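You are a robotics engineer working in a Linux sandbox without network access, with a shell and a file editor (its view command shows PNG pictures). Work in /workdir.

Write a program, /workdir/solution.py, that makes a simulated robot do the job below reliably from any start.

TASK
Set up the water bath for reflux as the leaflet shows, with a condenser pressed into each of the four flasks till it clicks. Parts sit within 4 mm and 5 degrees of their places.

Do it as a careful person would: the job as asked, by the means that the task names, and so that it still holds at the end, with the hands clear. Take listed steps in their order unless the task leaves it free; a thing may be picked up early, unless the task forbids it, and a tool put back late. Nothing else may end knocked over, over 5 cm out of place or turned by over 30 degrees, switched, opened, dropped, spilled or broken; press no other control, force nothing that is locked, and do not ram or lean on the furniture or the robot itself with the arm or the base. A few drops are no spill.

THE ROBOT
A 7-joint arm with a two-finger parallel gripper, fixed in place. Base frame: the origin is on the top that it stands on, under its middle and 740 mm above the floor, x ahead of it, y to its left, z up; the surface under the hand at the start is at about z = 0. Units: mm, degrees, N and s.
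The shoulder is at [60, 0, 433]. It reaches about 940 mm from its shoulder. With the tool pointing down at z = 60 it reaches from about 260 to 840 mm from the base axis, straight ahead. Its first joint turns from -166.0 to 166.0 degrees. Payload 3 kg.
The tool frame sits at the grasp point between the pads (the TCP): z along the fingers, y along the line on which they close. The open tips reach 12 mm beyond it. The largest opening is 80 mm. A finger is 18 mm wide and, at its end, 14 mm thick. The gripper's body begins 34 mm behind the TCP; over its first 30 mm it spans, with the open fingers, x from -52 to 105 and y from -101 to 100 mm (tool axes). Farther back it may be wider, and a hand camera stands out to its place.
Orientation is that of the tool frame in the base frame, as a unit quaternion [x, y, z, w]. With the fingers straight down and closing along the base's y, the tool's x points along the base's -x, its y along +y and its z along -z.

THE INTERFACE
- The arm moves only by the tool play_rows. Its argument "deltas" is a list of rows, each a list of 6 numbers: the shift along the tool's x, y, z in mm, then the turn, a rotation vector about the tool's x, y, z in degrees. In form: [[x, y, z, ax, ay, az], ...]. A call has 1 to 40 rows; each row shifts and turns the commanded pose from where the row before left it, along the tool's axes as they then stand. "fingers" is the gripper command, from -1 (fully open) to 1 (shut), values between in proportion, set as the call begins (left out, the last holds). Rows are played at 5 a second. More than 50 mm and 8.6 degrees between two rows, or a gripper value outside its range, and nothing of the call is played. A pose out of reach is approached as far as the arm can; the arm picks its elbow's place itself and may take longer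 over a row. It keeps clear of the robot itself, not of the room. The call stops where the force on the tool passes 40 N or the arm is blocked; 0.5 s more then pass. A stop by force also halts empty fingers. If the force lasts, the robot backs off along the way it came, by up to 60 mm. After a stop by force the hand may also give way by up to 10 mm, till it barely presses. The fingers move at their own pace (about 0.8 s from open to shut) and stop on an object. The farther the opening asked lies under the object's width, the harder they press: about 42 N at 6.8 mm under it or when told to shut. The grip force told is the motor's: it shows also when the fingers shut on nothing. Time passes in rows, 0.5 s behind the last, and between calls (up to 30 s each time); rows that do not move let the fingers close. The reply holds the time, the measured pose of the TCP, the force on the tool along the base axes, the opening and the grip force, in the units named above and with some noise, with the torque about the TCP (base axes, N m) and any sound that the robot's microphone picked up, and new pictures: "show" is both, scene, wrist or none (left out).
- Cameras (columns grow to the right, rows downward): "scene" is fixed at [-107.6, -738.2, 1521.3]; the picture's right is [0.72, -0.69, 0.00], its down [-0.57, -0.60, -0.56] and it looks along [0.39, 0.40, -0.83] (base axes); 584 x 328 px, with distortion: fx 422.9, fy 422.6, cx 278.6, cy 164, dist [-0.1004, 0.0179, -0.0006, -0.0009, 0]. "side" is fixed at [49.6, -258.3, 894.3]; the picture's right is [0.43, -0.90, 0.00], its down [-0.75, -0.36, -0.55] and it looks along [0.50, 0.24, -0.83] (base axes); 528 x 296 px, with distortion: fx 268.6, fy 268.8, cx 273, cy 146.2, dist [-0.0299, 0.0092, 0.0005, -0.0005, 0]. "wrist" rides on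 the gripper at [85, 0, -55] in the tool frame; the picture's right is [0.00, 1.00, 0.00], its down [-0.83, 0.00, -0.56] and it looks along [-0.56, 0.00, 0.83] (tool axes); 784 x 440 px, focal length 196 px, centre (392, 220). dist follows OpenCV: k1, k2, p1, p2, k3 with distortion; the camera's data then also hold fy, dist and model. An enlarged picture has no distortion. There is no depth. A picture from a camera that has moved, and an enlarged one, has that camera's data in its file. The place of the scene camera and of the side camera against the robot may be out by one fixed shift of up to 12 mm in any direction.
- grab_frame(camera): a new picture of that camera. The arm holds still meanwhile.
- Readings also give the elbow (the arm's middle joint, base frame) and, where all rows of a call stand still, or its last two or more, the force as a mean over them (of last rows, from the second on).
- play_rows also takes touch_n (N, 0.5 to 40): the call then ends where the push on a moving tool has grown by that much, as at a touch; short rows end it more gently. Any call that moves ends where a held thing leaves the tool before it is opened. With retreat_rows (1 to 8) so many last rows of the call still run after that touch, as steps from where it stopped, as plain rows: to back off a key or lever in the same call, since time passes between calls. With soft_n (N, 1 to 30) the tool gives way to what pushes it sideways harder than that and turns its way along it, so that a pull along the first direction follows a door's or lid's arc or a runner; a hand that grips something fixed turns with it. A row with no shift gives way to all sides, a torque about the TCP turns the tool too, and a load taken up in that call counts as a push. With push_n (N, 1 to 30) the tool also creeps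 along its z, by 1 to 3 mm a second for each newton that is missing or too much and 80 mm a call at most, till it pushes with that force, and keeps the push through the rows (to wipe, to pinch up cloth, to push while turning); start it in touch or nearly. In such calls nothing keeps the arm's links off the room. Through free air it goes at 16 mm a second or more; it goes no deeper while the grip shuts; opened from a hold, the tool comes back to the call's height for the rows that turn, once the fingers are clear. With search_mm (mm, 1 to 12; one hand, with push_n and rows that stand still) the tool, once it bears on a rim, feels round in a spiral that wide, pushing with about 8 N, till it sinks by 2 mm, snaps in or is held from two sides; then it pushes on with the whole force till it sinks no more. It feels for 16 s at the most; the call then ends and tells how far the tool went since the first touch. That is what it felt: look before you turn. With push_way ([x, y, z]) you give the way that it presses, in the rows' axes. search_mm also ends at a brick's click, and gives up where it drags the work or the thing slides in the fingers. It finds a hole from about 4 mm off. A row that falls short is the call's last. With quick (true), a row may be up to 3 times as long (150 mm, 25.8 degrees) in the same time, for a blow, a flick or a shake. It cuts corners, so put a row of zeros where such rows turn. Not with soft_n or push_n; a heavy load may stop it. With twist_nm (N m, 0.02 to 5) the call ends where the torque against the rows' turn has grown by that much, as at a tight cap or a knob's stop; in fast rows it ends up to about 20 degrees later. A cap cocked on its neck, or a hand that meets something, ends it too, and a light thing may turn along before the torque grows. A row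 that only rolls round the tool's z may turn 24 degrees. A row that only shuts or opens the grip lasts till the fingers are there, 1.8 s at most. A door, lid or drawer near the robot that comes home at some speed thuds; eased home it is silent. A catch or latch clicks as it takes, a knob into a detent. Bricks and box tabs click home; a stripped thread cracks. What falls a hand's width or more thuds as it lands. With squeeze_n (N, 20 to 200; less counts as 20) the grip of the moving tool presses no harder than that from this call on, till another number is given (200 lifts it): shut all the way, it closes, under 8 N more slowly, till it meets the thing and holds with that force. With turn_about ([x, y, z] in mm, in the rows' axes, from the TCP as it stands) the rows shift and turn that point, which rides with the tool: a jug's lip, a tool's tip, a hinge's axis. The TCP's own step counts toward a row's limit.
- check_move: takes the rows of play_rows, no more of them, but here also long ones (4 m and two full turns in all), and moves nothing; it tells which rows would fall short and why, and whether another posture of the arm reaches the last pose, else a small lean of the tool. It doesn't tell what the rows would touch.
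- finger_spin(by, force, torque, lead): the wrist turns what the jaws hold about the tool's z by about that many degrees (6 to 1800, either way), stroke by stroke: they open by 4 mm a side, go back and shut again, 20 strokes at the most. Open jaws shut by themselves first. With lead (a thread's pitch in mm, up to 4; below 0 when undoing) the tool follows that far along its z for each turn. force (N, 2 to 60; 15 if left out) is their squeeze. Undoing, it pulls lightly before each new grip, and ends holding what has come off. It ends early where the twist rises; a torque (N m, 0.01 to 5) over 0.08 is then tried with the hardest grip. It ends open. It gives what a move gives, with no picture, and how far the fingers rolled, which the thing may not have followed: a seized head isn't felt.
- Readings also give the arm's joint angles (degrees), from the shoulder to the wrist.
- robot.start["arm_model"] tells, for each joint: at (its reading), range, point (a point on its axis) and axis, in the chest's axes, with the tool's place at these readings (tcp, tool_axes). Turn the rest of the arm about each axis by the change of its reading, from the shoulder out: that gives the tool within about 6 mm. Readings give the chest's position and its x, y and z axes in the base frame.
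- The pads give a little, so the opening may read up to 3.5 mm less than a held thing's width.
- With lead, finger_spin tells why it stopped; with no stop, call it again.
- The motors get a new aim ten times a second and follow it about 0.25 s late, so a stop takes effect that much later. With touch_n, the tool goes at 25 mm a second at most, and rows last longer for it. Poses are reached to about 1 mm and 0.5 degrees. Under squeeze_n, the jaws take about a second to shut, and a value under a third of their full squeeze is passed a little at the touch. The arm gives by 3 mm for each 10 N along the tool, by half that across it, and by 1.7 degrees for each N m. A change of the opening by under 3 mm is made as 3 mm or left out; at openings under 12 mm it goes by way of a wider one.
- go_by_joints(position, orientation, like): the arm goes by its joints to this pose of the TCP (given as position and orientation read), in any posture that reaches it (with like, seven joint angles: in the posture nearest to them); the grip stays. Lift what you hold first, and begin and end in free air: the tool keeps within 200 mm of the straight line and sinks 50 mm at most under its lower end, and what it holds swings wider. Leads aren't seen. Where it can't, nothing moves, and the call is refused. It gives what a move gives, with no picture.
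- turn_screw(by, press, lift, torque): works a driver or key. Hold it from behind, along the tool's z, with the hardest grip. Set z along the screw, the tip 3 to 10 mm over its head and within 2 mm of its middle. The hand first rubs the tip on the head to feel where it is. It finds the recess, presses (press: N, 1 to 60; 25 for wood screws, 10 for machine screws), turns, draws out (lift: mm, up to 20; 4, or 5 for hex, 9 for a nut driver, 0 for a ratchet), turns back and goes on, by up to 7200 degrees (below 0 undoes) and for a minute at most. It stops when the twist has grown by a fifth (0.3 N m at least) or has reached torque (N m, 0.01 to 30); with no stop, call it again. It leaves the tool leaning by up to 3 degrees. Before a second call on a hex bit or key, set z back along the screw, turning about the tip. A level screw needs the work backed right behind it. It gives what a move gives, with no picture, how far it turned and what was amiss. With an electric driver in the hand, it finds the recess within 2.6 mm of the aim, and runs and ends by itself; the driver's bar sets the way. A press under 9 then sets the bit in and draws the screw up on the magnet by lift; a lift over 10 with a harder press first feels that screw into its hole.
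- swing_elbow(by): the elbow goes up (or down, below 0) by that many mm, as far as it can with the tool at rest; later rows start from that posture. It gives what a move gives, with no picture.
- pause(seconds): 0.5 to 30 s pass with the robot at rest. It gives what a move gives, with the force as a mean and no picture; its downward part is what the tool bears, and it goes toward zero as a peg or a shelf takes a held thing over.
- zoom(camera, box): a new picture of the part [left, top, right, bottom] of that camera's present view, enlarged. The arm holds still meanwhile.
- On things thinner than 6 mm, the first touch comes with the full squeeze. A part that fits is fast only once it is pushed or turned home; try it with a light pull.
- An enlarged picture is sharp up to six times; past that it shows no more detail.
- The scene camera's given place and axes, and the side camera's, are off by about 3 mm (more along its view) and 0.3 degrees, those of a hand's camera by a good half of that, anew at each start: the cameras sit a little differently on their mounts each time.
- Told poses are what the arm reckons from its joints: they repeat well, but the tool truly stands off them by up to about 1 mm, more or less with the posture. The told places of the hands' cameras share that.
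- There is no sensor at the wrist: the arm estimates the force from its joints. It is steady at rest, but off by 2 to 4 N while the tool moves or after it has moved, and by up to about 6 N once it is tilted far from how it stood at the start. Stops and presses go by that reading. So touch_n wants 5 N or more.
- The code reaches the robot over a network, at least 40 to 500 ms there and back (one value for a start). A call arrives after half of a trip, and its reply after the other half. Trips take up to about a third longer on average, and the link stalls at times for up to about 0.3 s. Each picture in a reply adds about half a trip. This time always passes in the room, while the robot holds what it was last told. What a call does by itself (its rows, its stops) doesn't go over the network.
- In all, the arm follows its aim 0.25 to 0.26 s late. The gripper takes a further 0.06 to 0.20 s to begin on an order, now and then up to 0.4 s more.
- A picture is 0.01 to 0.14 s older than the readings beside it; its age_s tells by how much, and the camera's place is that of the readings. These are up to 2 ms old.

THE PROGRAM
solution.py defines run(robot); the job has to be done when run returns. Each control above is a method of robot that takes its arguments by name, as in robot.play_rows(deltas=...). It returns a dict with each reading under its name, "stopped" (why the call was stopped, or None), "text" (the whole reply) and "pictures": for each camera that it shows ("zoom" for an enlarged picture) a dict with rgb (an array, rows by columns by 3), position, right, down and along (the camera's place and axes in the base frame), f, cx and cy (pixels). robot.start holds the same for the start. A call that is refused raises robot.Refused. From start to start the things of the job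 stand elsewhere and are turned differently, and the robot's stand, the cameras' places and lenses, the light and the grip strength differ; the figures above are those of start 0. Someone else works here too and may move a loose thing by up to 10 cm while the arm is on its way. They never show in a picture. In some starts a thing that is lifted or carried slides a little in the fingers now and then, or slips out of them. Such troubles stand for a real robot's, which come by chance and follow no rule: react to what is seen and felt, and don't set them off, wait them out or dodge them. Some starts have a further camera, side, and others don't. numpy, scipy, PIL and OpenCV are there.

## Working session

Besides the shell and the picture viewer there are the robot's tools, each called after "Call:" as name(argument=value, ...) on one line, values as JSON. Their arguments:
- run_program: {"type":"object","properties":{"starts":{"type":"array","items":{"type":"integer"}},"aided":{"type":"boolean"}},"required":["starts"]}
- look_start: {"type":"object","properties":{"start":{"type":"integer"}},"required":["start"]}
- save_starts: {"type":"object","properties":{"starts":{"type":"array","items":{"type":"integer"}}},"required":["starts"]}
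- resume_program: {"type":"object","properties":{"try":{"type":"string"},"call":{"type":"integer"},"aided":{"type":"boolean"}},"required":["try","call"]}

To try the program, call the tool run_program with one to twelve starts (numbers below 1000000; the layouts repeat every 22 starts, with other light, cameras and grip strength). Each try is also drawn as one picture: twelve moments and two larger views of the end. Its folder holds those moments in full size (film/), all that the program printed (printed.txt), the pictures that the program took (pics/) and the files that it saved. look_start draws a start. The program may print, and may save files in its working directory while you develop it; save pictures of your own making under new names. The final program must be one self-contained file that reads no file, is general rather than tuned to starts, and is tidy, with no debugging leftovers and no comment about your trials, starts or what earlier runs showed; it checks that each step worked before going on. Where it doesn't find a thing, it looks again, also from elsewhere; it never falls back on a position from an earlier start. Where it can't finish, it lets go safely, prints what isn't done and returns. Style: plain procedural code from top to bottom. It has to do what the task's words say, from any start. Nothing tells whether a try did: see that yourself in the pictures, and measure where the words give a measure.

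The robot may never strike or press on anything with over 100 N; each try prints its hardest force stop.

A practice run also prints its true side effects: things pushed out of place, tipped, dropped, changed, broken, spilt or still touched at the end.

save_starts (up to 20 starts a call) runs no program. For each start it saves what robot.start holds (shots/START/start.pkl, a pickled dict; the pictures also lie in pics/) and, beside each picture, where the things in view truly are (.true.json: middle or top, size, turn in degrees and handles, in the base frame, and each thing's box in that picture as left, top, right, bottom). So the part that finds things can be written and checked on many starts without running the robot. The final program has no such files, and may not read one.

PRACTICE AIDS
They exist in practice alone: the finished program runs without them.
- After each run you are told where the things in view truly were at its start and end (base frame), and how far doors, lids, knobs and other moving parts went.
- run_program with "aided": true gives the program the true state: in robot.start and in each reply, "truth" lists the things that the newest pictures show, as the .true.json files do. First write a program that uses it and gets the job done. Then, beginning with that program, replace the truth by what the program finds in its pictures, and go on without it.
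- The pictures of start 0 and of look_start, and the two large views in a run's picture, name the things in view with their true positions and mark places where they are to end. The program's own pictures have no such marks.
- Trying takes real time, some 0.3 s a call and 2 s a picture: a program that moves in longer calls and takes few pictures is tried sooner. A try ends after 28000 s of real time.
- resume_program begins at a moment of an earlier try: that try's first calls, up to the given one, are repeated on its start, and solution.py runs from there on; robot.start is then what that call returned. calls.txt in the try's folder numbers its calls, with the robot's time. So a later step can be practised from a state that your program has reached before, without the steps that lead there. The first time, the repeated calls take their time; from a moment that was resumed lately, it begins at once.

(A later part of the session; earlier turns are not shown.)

```bash
cd /workdir && python3 - <<'E'
from PIL import Image, ImageDraw
import glob,os
for name,pat in (('a','runs/055_start*'),('b','runs/056_start*')):
    runs=sorted(glob.glob(pat))
    W,H=260,190
    for part in (0,1):
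        rs=runs[part*6:part*6+6]
        out=Image.new('RGB',(W*7,H*len(rs)))
        for r,d in enumerate(rs):
            fs=sorted(os.listdir(d+'/film'))
            for c,f in enumerate(fs[4:11]):
                im=Image.open(d+'/film/'+f).convert('RGB').crop((130,70,520,355)).resize((W,H),Image.LANCZOS)
                ImageDraw.Draw(im).text((2,2),d[-3:]+' '+f[3:-4],fill=(255,255,0))
                out.paste(im,(c*W,r*H))
        out.save(f'dev/m_{name}{part}.png')
E
sed -n 1560,1951p solution.py
```

```text
            stopped = travel(job, spiral + [raised(pose, entry - 6)])
            if not stopped and part["kind"] not in ROUND:
                look_in_hand(job, part)
                stopped = lean_of(part["place"]) > 2
        elif not stopped:
            stopped = travel(job, [raised(pose, entry - 6)], 10, touch_n=6)
        if stopped:
            break
    else:
        stopped = entry > 12 and travel(job, [raised(pose, 6)], 20, touch_n=6)
        if touch and not stopped:
            stopped = travel(job, [raised(pose, -8)], 8, touch_n=6)
    part["place"] = job["tool"] @ part["hold"]
    if not is_held(job, part):
        raise Trouble("it has slipped out")
    return part["place"][2, 3] - goal[2, 3]


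def centre_flask(job, part, goal, free):
    """Lifts a condenser, with the flask that it has clicked into, to the pose `free` and sets it down at its goal."""
    glide(job, [free, free + np.r_[goal[:2, 3] - part["place"][:2, 3], 0, 0, 0]], 20)
    travel(job, [raised(job["pose"], -8)], 8, touch_n=6)
    part["place"] = goal


def press_home(job, part, goal):
    """Presses a condenser down, step by step and without dragging its flask. Returns whether it has clicked."""
    start, rest, touched = job["pose"], job["reply"]["contact_force"][2], true_pose(job)
    for _ in range(24):
        if job["clicks"] or job["reply"]["contact_force"][2] - rest > 32:
            break
        drift = (true_pose(job) - touched) * [0.8, 0.8, 0, 0, 0.8]
        stopped = travel(job, [raised(job["pose"] - drift, -1.2)] * 2)
        if stopped:
            break
    if job["clicks"]:
        part["clicked"] = True
        centre_flask(job, part, goal, raised(start, true_pose(job)[2] - touched[2] + 2.5))
    return job["clicks"] > 0


def seat(job, part):
    """Brings the part in the hand down into its place."""
    kind, hover = part["kind"], job["pose"][2]
    for attempt in range(5):
        job["clicks"] = 0
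        look_in_hand(job, part)
        goal, gates = gates_of(job, part)
        short = lower(job, part, gates, SEATING[kind]["sway"] + 0.7 * attempt + 0.5 * (attempt > 0))
        if short < SEATING[kind]["rise"] + 0.4 * attempt and (kind != "condenser" or press_home(job, part, goal)):
            return
        glide(job, [at_height(job["pose"], hover)], 40)
    raise Trouble("it does not go into its place")


def sag_of(part, trail, stood):
    """How far the part in the hand has slid down since it was lifted."""
    return max(stood[2, 3] + FIRST_LIFT - (tool_frame(trail[0]) @ part["hold"])[2, 3], 0)


def carry(job, part, way, trail, stood):
    """Frees the part in the hand gently, lifts it, looks at it and takes it across, higher by as
    much as it has slid. Notes each waypoint reached in `trail`."""
    sag = 0
    for i, pose in enumerate(way):
        if i == len(way) - 2:
            as_taken = job["tool"] @ part["hold"]
            look_in_hand(job, part)
            if lean_of(np.linalg.inv(as_taken) @ part["place"]) > HOLD[part["kind"]]["lean"]:
                raise Trouble("it hangs askew")
            sag = sag_of(part, trail, stood)
            if sag > 4:
                glide(job, [raised(job["pose"], sag)], 80)
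        if not np.allclose(pose, job["pose"]):
            glide(job, [raised(pose, sag * (sag > 4))], 40 if i < 3 else 130)
        trail.append(pose)


def way_back(job, part, trail, stood, origin):
    """The way that the part in the hand came by, or a new one for a condenser that has swung since."""
    sag = sag_of(part, trail, stood)
    way = [at_height(job["pose"], max(job["pose"][2], trail[-1][2] + sag))] + [raised(p, sag) for p in trail[:1:-1]]
    if part["kind"] == "condenser" and lean_of(tool_frame(trail[0]) @ part["hold"]) > 4:
        return upright_way(job["things"], part, origin, job["pose"], job["joints"]) or way
    return way


def put_back(job, part, trail, stood):
    """Takes a part that is in the hand back to where it stood. Returns False if it has to be set
    down elsewhere."""
    if len(trail) < 2 or not is_held(job, part):
        return True
    origin = moved_to(stood, stood[:2, 3] + (trail[1] - trail[0])[:2])
    try:
        look_in_hand(job, part)
        glide(job, way_back(job, part, trail, stood, origin), 100)
        for sway in (0, 1.5, 2.5, 4):
            if sway:
                glide(job, [raised(job["pose"], 12)], 40)
                look_in_hand(job, part)
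            if lower(job, part, [(origin, HOLD[part["kind"]]["free"] - 10)], sway) < 10:
                part["place"] = origin
                return True
    except Trouble:
        if is_held(job, part):
            travel(job, [raised(job["pose"], -(job["tool"] @ part["hold"])[2, 3])], 25, touch_n=6)
    return False


def let_go(job, part):
    set_jaws(job, HOLD[part["kind"]]["gap"])
    glide(job, [raised(job["pose"], STANDOFF)], 80)


def rise(job):
    """Takes the hand up to where it clears everything, by the joints if the arm cannot follow a line."""
    if job["pose"][2] < HIGH:
        points, solids = hand_points(job["reply"]["finger_gap"]), solids_of(job["things"])
        ways = (way for way, _ in climb(job["pose"], job["joints"], points, solids) if way[-1][2] >= HIGH)
        way = next(ways, [at_height(job["pose"], HIGH)])
        if travel(job, way + way[-1:]):
            ahead = bearing(job["pose"])
            spot = SHOULDER + np.clip(radius_of(job["pose"]), 400, 700) * heading(ahead)
            pose = np.r_[spot[:2], HIGH + 40, ahead, 0]
            swing_to(job, pose, postures(pose[None])[0][0])


def move_part(job, part):
    """Takes a part to its home and lets go of it there, or where it came from if that fails."""
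    plan = approach(job, part, plans(job["things"], part, part["home"]))
    stood, trail = part["place"], []
    try:
        way = take(job, part, plan)
        if "clicked" in part:
            centre_flask(job, part, part["home"], raised(job["pose"], 2.5))
        else:
            carry(job, part, way, trail, stood)
            seat(job, part)
    except Trouble:
        if trail and not is_held(job, part):
            part["place"] = part["home"] if apart(job["tool"] @ part["hold"], part["home"]) < 15 else stood
            raise Missing("it has slipped out")
        if "clicked" not in part:
            put_back(job, part, trail, stood)
        raise
    finally:
        let_go(job, part)


def inspect(job, part):
    """Checks that a part that has been let go sits in its place. Looks again from higher up before it doubts."""
    kind, home = part["kind"], part["home"]
    guess = moved_to(home, part["place"][:, 3])
    for look in range(2):
        if look:
            glide(job, [raised(job["pose"], 40)], 80)
        part["place"] = guess
        place, score, _ = (locate if kind == "thermometer" else locate_leaning)(close_up(job, part), kind, guess)
        if score > 0.45:
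            part["place"] = place
            low, upright = place[2, 3] - home[2, 3] < SEATING[kind]["rise"] + 1, lean_of(place) < SEATING[kind]["lean"]
            if low and upright and apart(place, home) < 3.7:
                part["place"] = level_frame(*place[:2, 3], home[2, 3], yaw_of(place))
                return
    raise Trouble("it does not sit in its place")


# ---------------------------------------------------------------- a flask that stands too far out

def free_shift(job, flask, condenser):
    """A shift along the bench, free for hand and flask, after which the flask can be taken."""
    others = [thing for thing in job["things"] if thing is not flask and thing is not condenser]
    foot, solids = flask["place"][:3, 3], solids_of(others)
    for radius in (815, 850):
        for aside in (0, 20, -20, 40, -40, 60, -60):
            shift = (radius - radius_of(foot)) / np.cos(np.radians(aside)) * heading(bearing(foot) + aside)
            room = clearance(part_points("flask") + np.linspace(foot, foot + shift, 12)[:, None], solids[1:])
            way = [job["pose"], job["pose"] + np.r_[shift, 0, 0]]
            hand_room = hand_clearance(along(way, 12, 5), 20, solids)
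            if (room.min() > min(6, room[0] - 0.5) and hand_room.min() > 6 and in_reach(job, way[1:])
                    and next(plans(others, dict(flask, place=frame(foot + shift)), flask["home"]), None)):
                return shift
    raise Trouble("there is no room to draw it into")


def tow(job, condenser, flask):
    """Sets the condenser in the hand into a flask's neck, short of the click, and draws the flask in."""
    hover = job["pose"]
    for sway in (0, 1.2, 1.9, 2.6):
        look_in_hand(job, condenser)
        goal = condenser["home"].copy()
        goal[:2, 3] += (sight(job, flask) - flask["place"])[:2, 3]
        if lower(job, condenser, [(goal, SEATING["condenser"]["entry"])], sway, touch=False) < 12:
            shift = free_shift(job, flask, condenser)
            end = job["pose"] + np.r_[shift, 0, 0]
            glide(job, [end, end - np.r_[3 * shift / np.linalg.norm(shift), 0, 0]], 40)
            flask["place"] = frame(flask["place"][:3, 3] + shift)
            glide(job, [raised(job["pose"], 30)], 20)
            glide(job, [at_height(job["pose"], hover[2]), hover], 80)
            return
        glide(job, [at_height(job["pose"], hover[2])], 40)
    raise Trouble("no condenser goes into its neck")


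def borrow_condenser(job, goal, use, flask):
    """Takes a condenser to over a goal, does `use` with it to a flask, and puts it back in its holder."""
    condenser = handiest(job, "condenser")
    condenser["home"] = goal
    condenser["failures"] += 1
    plan = approach(job, condenser, plans(job["things"], condenser, goal))
    stood, trail = condenser["place"], []
    try:
        carry(job, condenser, take(job, condenser, plan), trail, stood)
        use(job, condenser, flask)
        condenser["failures"] = 0
    finally:
        back = put_back(job, condenser, trail, stood)
        let_go(job, condenser)
        if not back:
            raise Hopeless("a condenser has not gone back into its holder")


def draw_nearer(job, flask):
    """Fetches a flask with the help of a condenser, whose top the arm still reaches out there."""
    foot = flask["place"][:3, 3]
    lean = np.clip((radius_of(foot) - 925) / 2.3, 0, 9)
    mouth = frame(foot + [0, 0, 100], turn(2, bearing(foot)) @ turn(1, -lean))
    borrow_condenser(job, mouth @ level_frame(0, 0, -16), tow, flask)


# ---------------------------------------------------------------- a flask that has fallen over

STRANDED = "a flask has fallen over where it can be neither taken nor pushed into the open"


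def fallen_near(job, point, slant):
    """Looks at the bench round a point. Returns the frame of a flask that lies there, or None."""
    view(job, point, slant)
    picture = snap(job, patch(point, 220))
    take_stock(job, picture, point, 240)
    for place, score, shown in detect_fallen(behind_others(job, picture, None), point, 240):
        if score > 0.58 and shown > 0.7 and not in_bath(job, place @ level_frame(0, 0, 55)):
            return place
    return None


def find_fallen(job, likely):
    """Searches for a flask on its side, round some likely points first, and then looks straight down on it."""
    for point in [*likely, *carry_points(job["bath"], BENCH)]:
        try:
            place = fallen_near(job, point, 12)
            if place is not None:
                closer = fallen_near(job, (place @ [0, 0, 55, 1])[:3] * [1, 1, 0], 0)
                return place if closer is None else closer
        except Trouble:
            continue
    raise Trouble("none was found")


def shift_fallen(job, place):
    """Takes a fallen flask by its neck, or else by its belly, and sets it down better. Returns its new frame."""
    spots = [(place @ [0, 0, 55, 1])[:3] * [1, 1, 0], *job["spots"]]
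    for kind in FALLEN:
        flask = new_thing(kind, place)
        try:
            plan = approach(job, flask, righting_plans(job["things"], flask, spots))
            break
        except OutOfReach:
            continue
    else:
        raise OutOfReach("it is out of reach")
    stood, trail = flask["place"], []
    try:
        carry(job, flask, take(job, flask, plan), trail, stood)
        lower(job, flask, [(plan["goal"], 6)], 0)
    except Trouble:
        put_back(job, flask, trail, stood)
        raise
    finally:
        let_go(job, flask)
    return plan["goal"]


def push(job, condenser, flask):
    """Pushes a fallen flask into the open with the foot of the condenser in the hand."""
    look_in_hand(job, condenser)
    others = [thing for thing in job["things"] if thing is not condenser]
    way = push_way(others, flask["place"], job["bath"], condenser["hold"], job["pose"], job["joints"])
    if way is None or not in_reach(job, way):
        raise Hopeless(STRANDED)
    over, start, end, eased, _, hover = way
    glide(job, [over, raised(start, 70)], 130)
    if not travel(job, [start], 25, touch_n=8):
        travel(job, [end], 25, touch_n=8)
        glide(job, [job["pose"] + eased - end], 25)
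    glide(job, [at_height(job["pose"], hover[2]), hover], 100)


def stand_up(job):
    """Finds a flask that has fallen over and stands it on the bench again."""
    likely = job["spots"][::-1]
    for _ in range(8):
        place = find_fallen(job, likely)
        try:
            place = shift_fallen(job, place)
        except OutOfReach:
            if not strokes(job["things"], place, job["bath"]):
                break
            borrow_condenser(job, job["bath"] @ level_frame(0, 0, MOUTH + 20), push, new_thing("flask", place))
        rise(job)
        if lean_of(place) < 45:
            job["things"].append(new_thing("flask", place))
            return
        likely = [place[:3, 3] * [1, 1, 0]]
    raise Hopeless(STRANDED)


# ---------------------------------------------------------------- the job

STEPS = [("rack", 1), ("flask", 4), ("cover", 1), ("ring", 4), ("thermometer", 1), ("condenser", 4)]


def handiest(job, kind):
    """The waiting part of a kind that has given least trouble and is easiest to reach."""
    parts = things_of(job, kind, False)
    if not parts:
        raise Trouble("none was found")
    return min(parts, key=lambda part: (part["failures"], abs(radius_of(part["place"][:3, 3]) - 520)))


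def install(job, kind, home):
    """Takes a waiting part of a kind to its place in the bath."""
    part = why = None
    for attempt in range(7):
        try:
            rise(job)
            if kind == "flask" and part and isinstance(why, OutOfReach) and radius_of(part["place"][:3, 3]) > 860:
                draw_nearer(job, part)
                rise(job)
            if kind in PLATES and isinstance(why, Missing) and in_bath(job, part["place"]):
                forget(job, part)
                part = None
            if part is None or not in_bath(job, part["place"]):
                part = None
                look_round(job, 24 + 6 * (attempt % 3))
                if kind == "flask" and not things_of(job, kind, False):
                    stand_up(job)
                if kind in PLATES and not things_of(job, kind, False):
                    find_dropped(job, kind)
                look_at(job, handiest(job, kind)["place"][:3, 3] * [1, 1, 0])
                part = handiest(job, kind)
                if not part["failures"]:
                    job["spots"].append(part["place"][:3, 3] * [1, 1, 0])
            part["home"] = home
            move_part(job, part)
            inspect(job, part)
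            part["done"] = True
            return
        except Trouble as trouble:
            why = trouble
            if part:
                part["failures"] += 1
    raise Trouble(f"a {kind} is not in place: {why}")


def set_up(job):
    """Goes through the leaflet's steps, the farthest seats first."""
    seats = sorted(SEATS, key=lambda seat: -radius_of(carry_points(job["bath"], [(*seat, 0)])[0]))
    for kind, count in STEPS:
        spots = seats if count == 4 else [PORT if kind == "thermometer" else (0, 0)]
        for spot in spots:
            install(job, kind, job["bath"] @ level_frame(*spot, SEATING[kind]["foot"]))


def run(robot):
    first = robot.start["pictures"]["wrist"]
    job = {"robot": robot, "mount": np.eye(4), "bloom": 0.6, "white": white_of(first["rgb"]), "clicks": 0,
           "things": [], "spots": []}
    job["lens"] = develop(first, job["white"])
    heed(job, robot.start)
    job["pose"], job["aim"] = true_pose(job), job["tool"]
    try:
        glide(job, [at_height(job["pose"], HIGH)])
        find_bath(job)
        set_up(job)
    except (Trouble, Hopeless) as trouble:
        left = [(kind, count - len(things_of(job, kind, True))) for kind, count in STEPS]
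        print(f"Stopped: {trouble}. Not in place:", ", ".join(f"{count} x {kind}" for kind, count in left if count))
    try:
        rise(job)
    except Trouble as trouble:
        print(f"The hand could not be raised clear: {trouble}")
```

View /workdir/dev/m_b0.png

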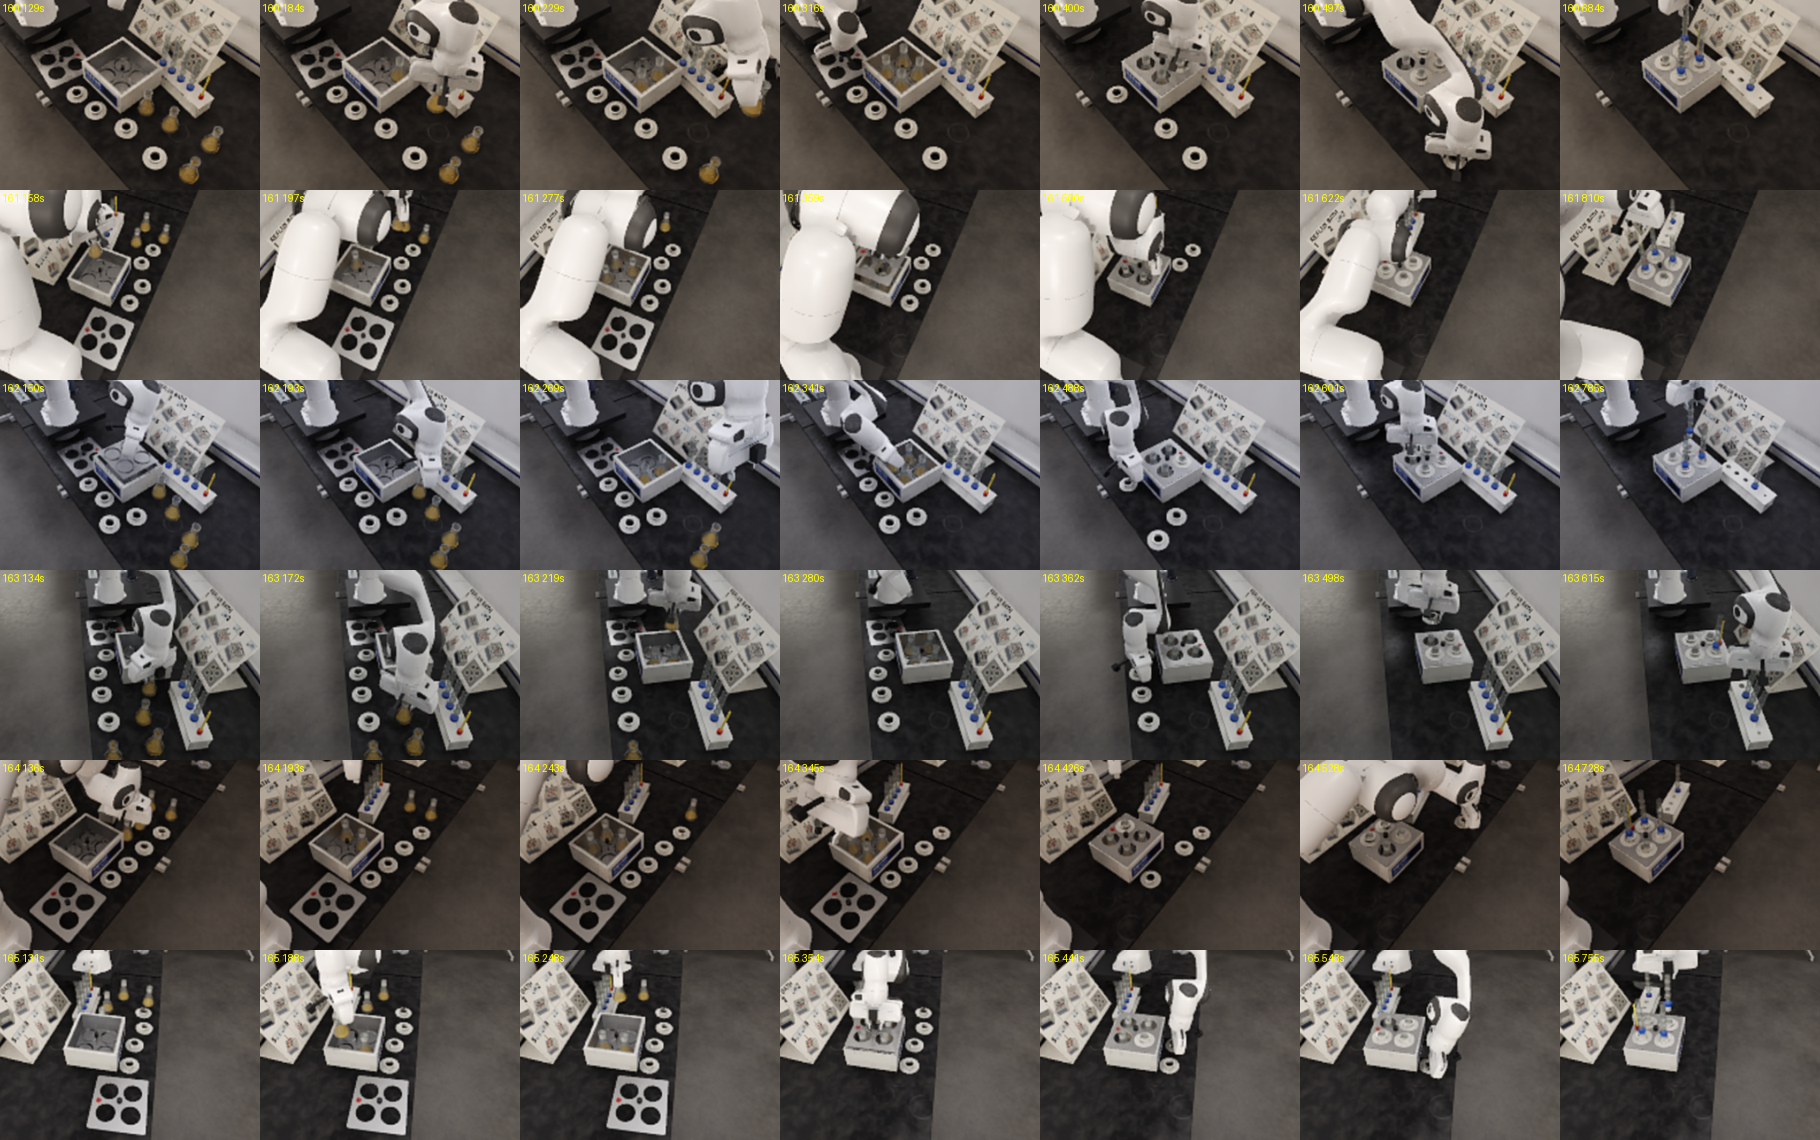

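View /workdir/dev/m_b1.png

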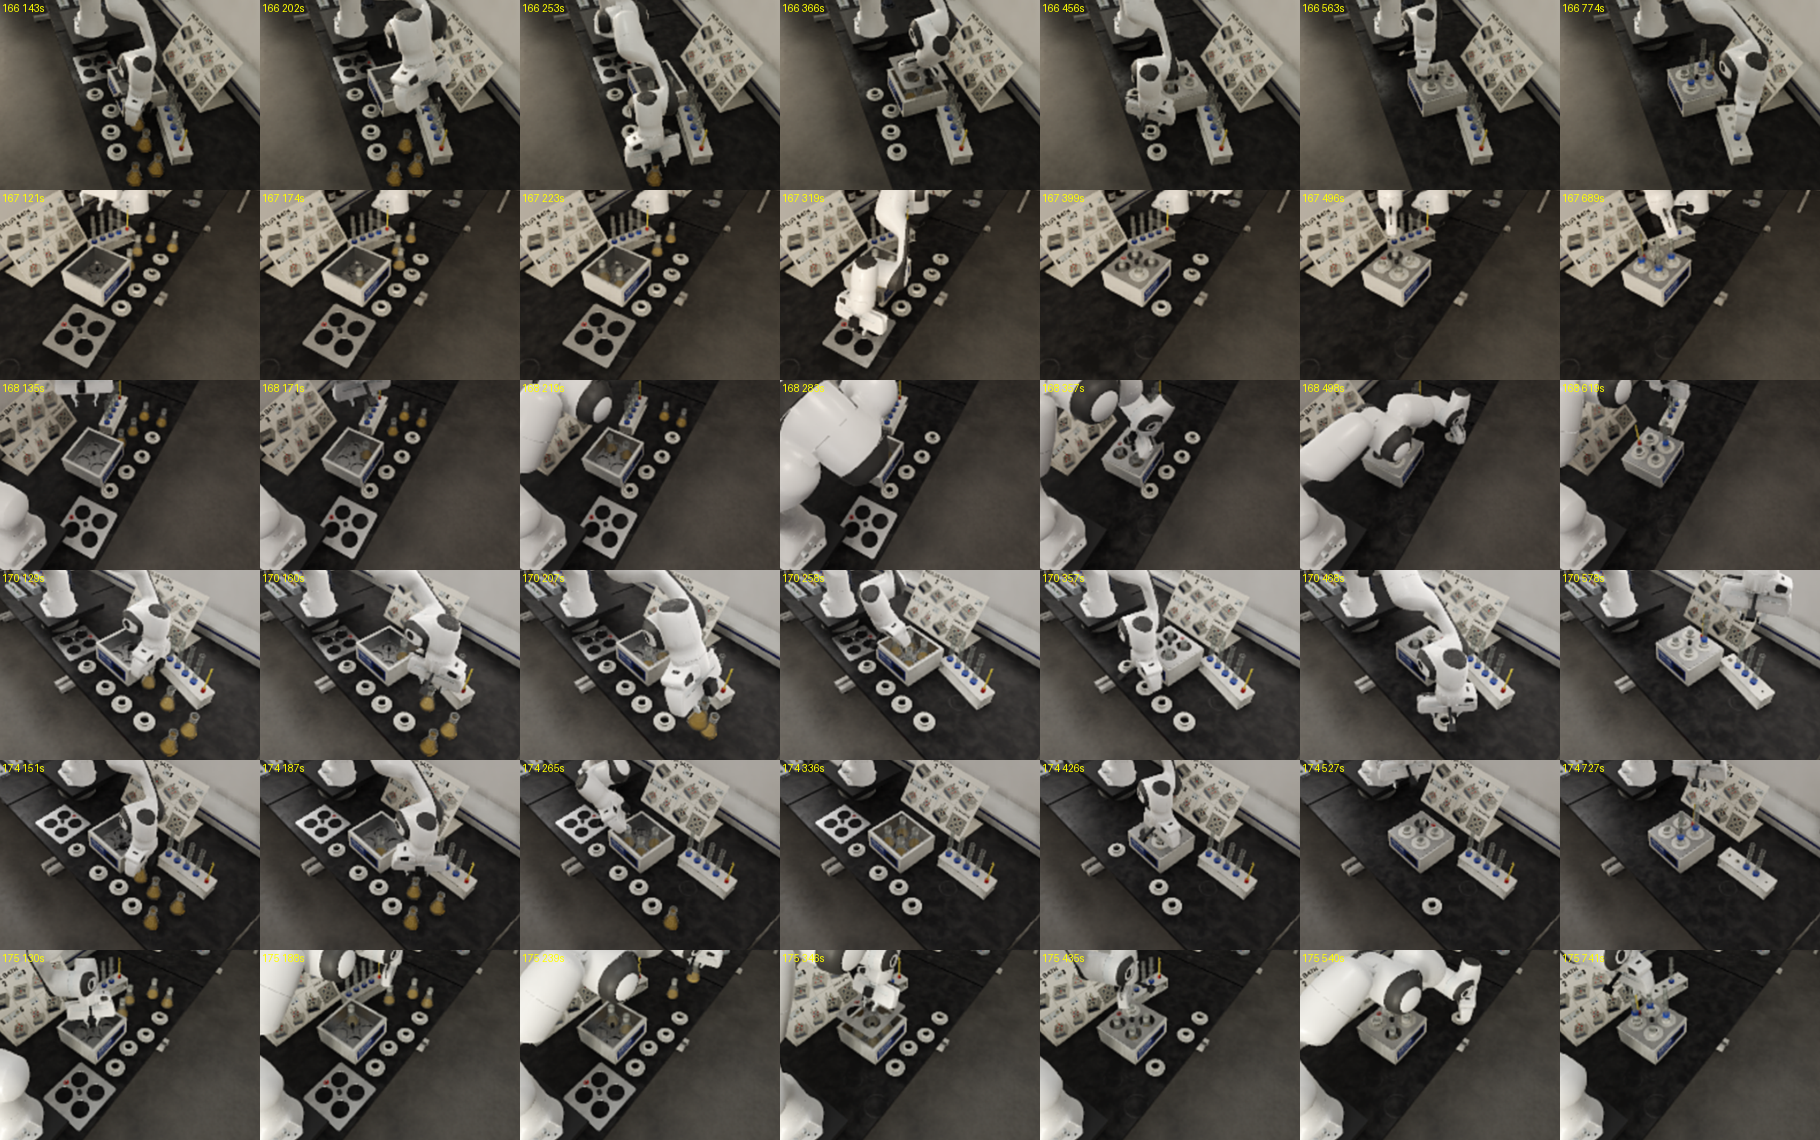

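View /workdir/dev/m_a0.png

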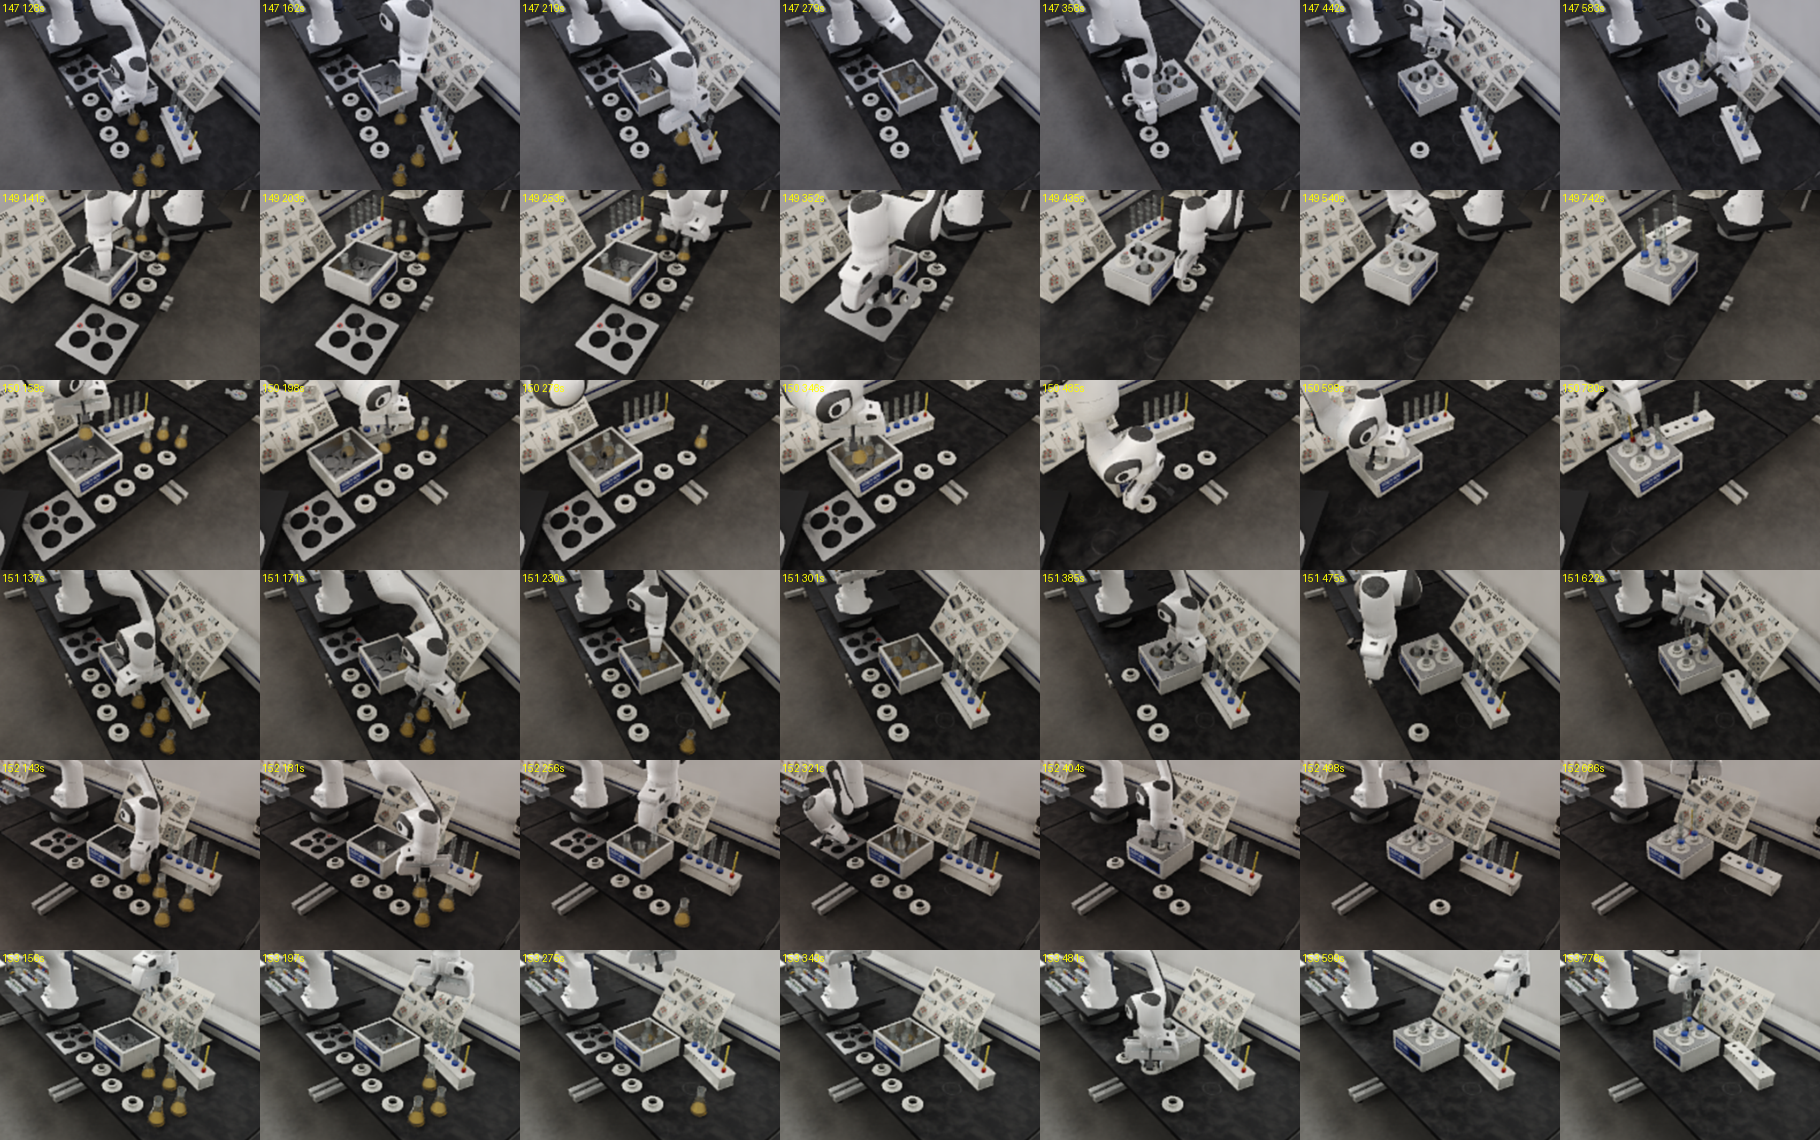

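View /workdir/dev/m_a1.png

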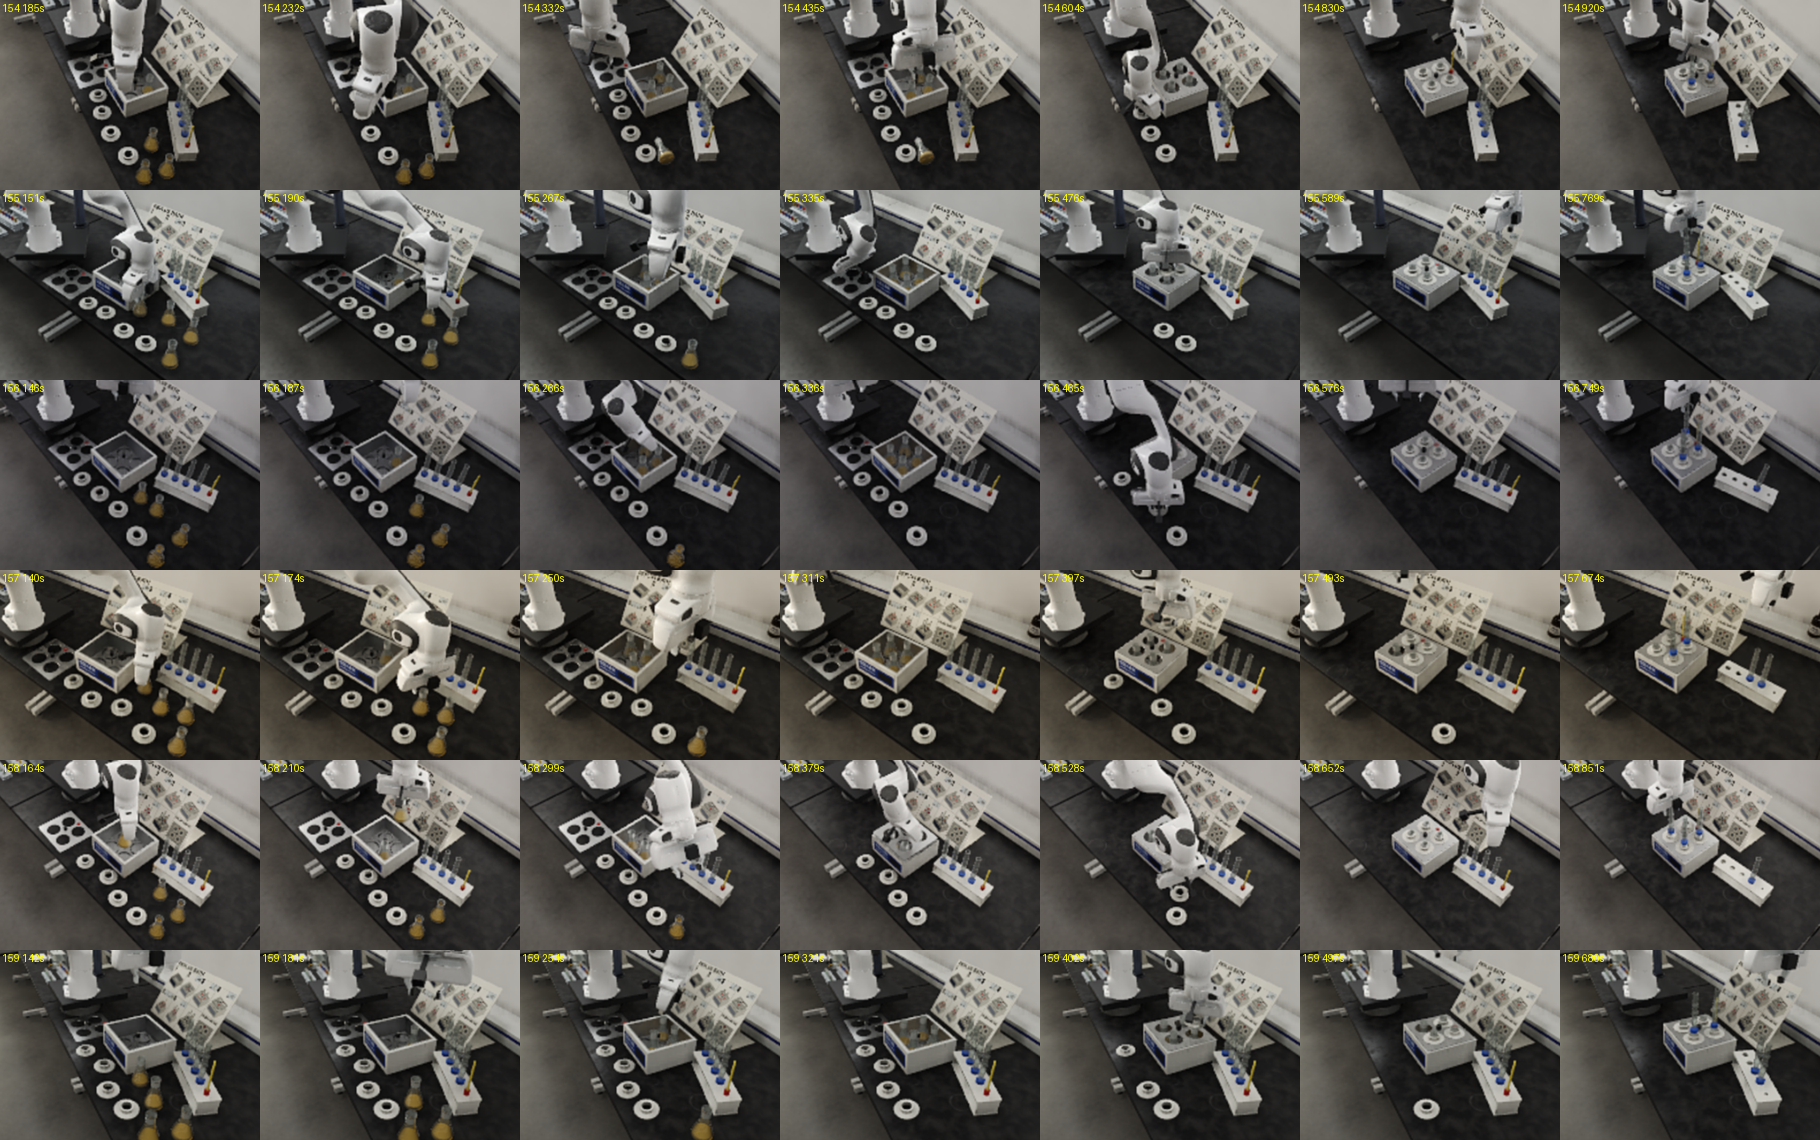

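```bash
cd /workdir && grep -n -i "open(\|pickle\|truth\|np.load\|imwrite\|debug\|TODO\|start [0-9]\|trial" solution.py; grep -n "print(" solution.py; cmp solution.py dev/final_v5.py && echo final_ok; grep -h -i -c "stop\|leaves\|left" runs/05[56]_start*/calls.txt | tr '\n' ' '
```

```text
1947:        print(f"Stopped: {trouble}. Not in place:", ", ".join(f"{count} x {kind}" for kind, count in left if count))
1951:        print(f"The hand could not be raised clear: {trouble}")
final_ok
0 0 0 0 0 0 0 0 0 0 0 0 0 0 0 0 0 0 0 0 0 0 0 0 
```

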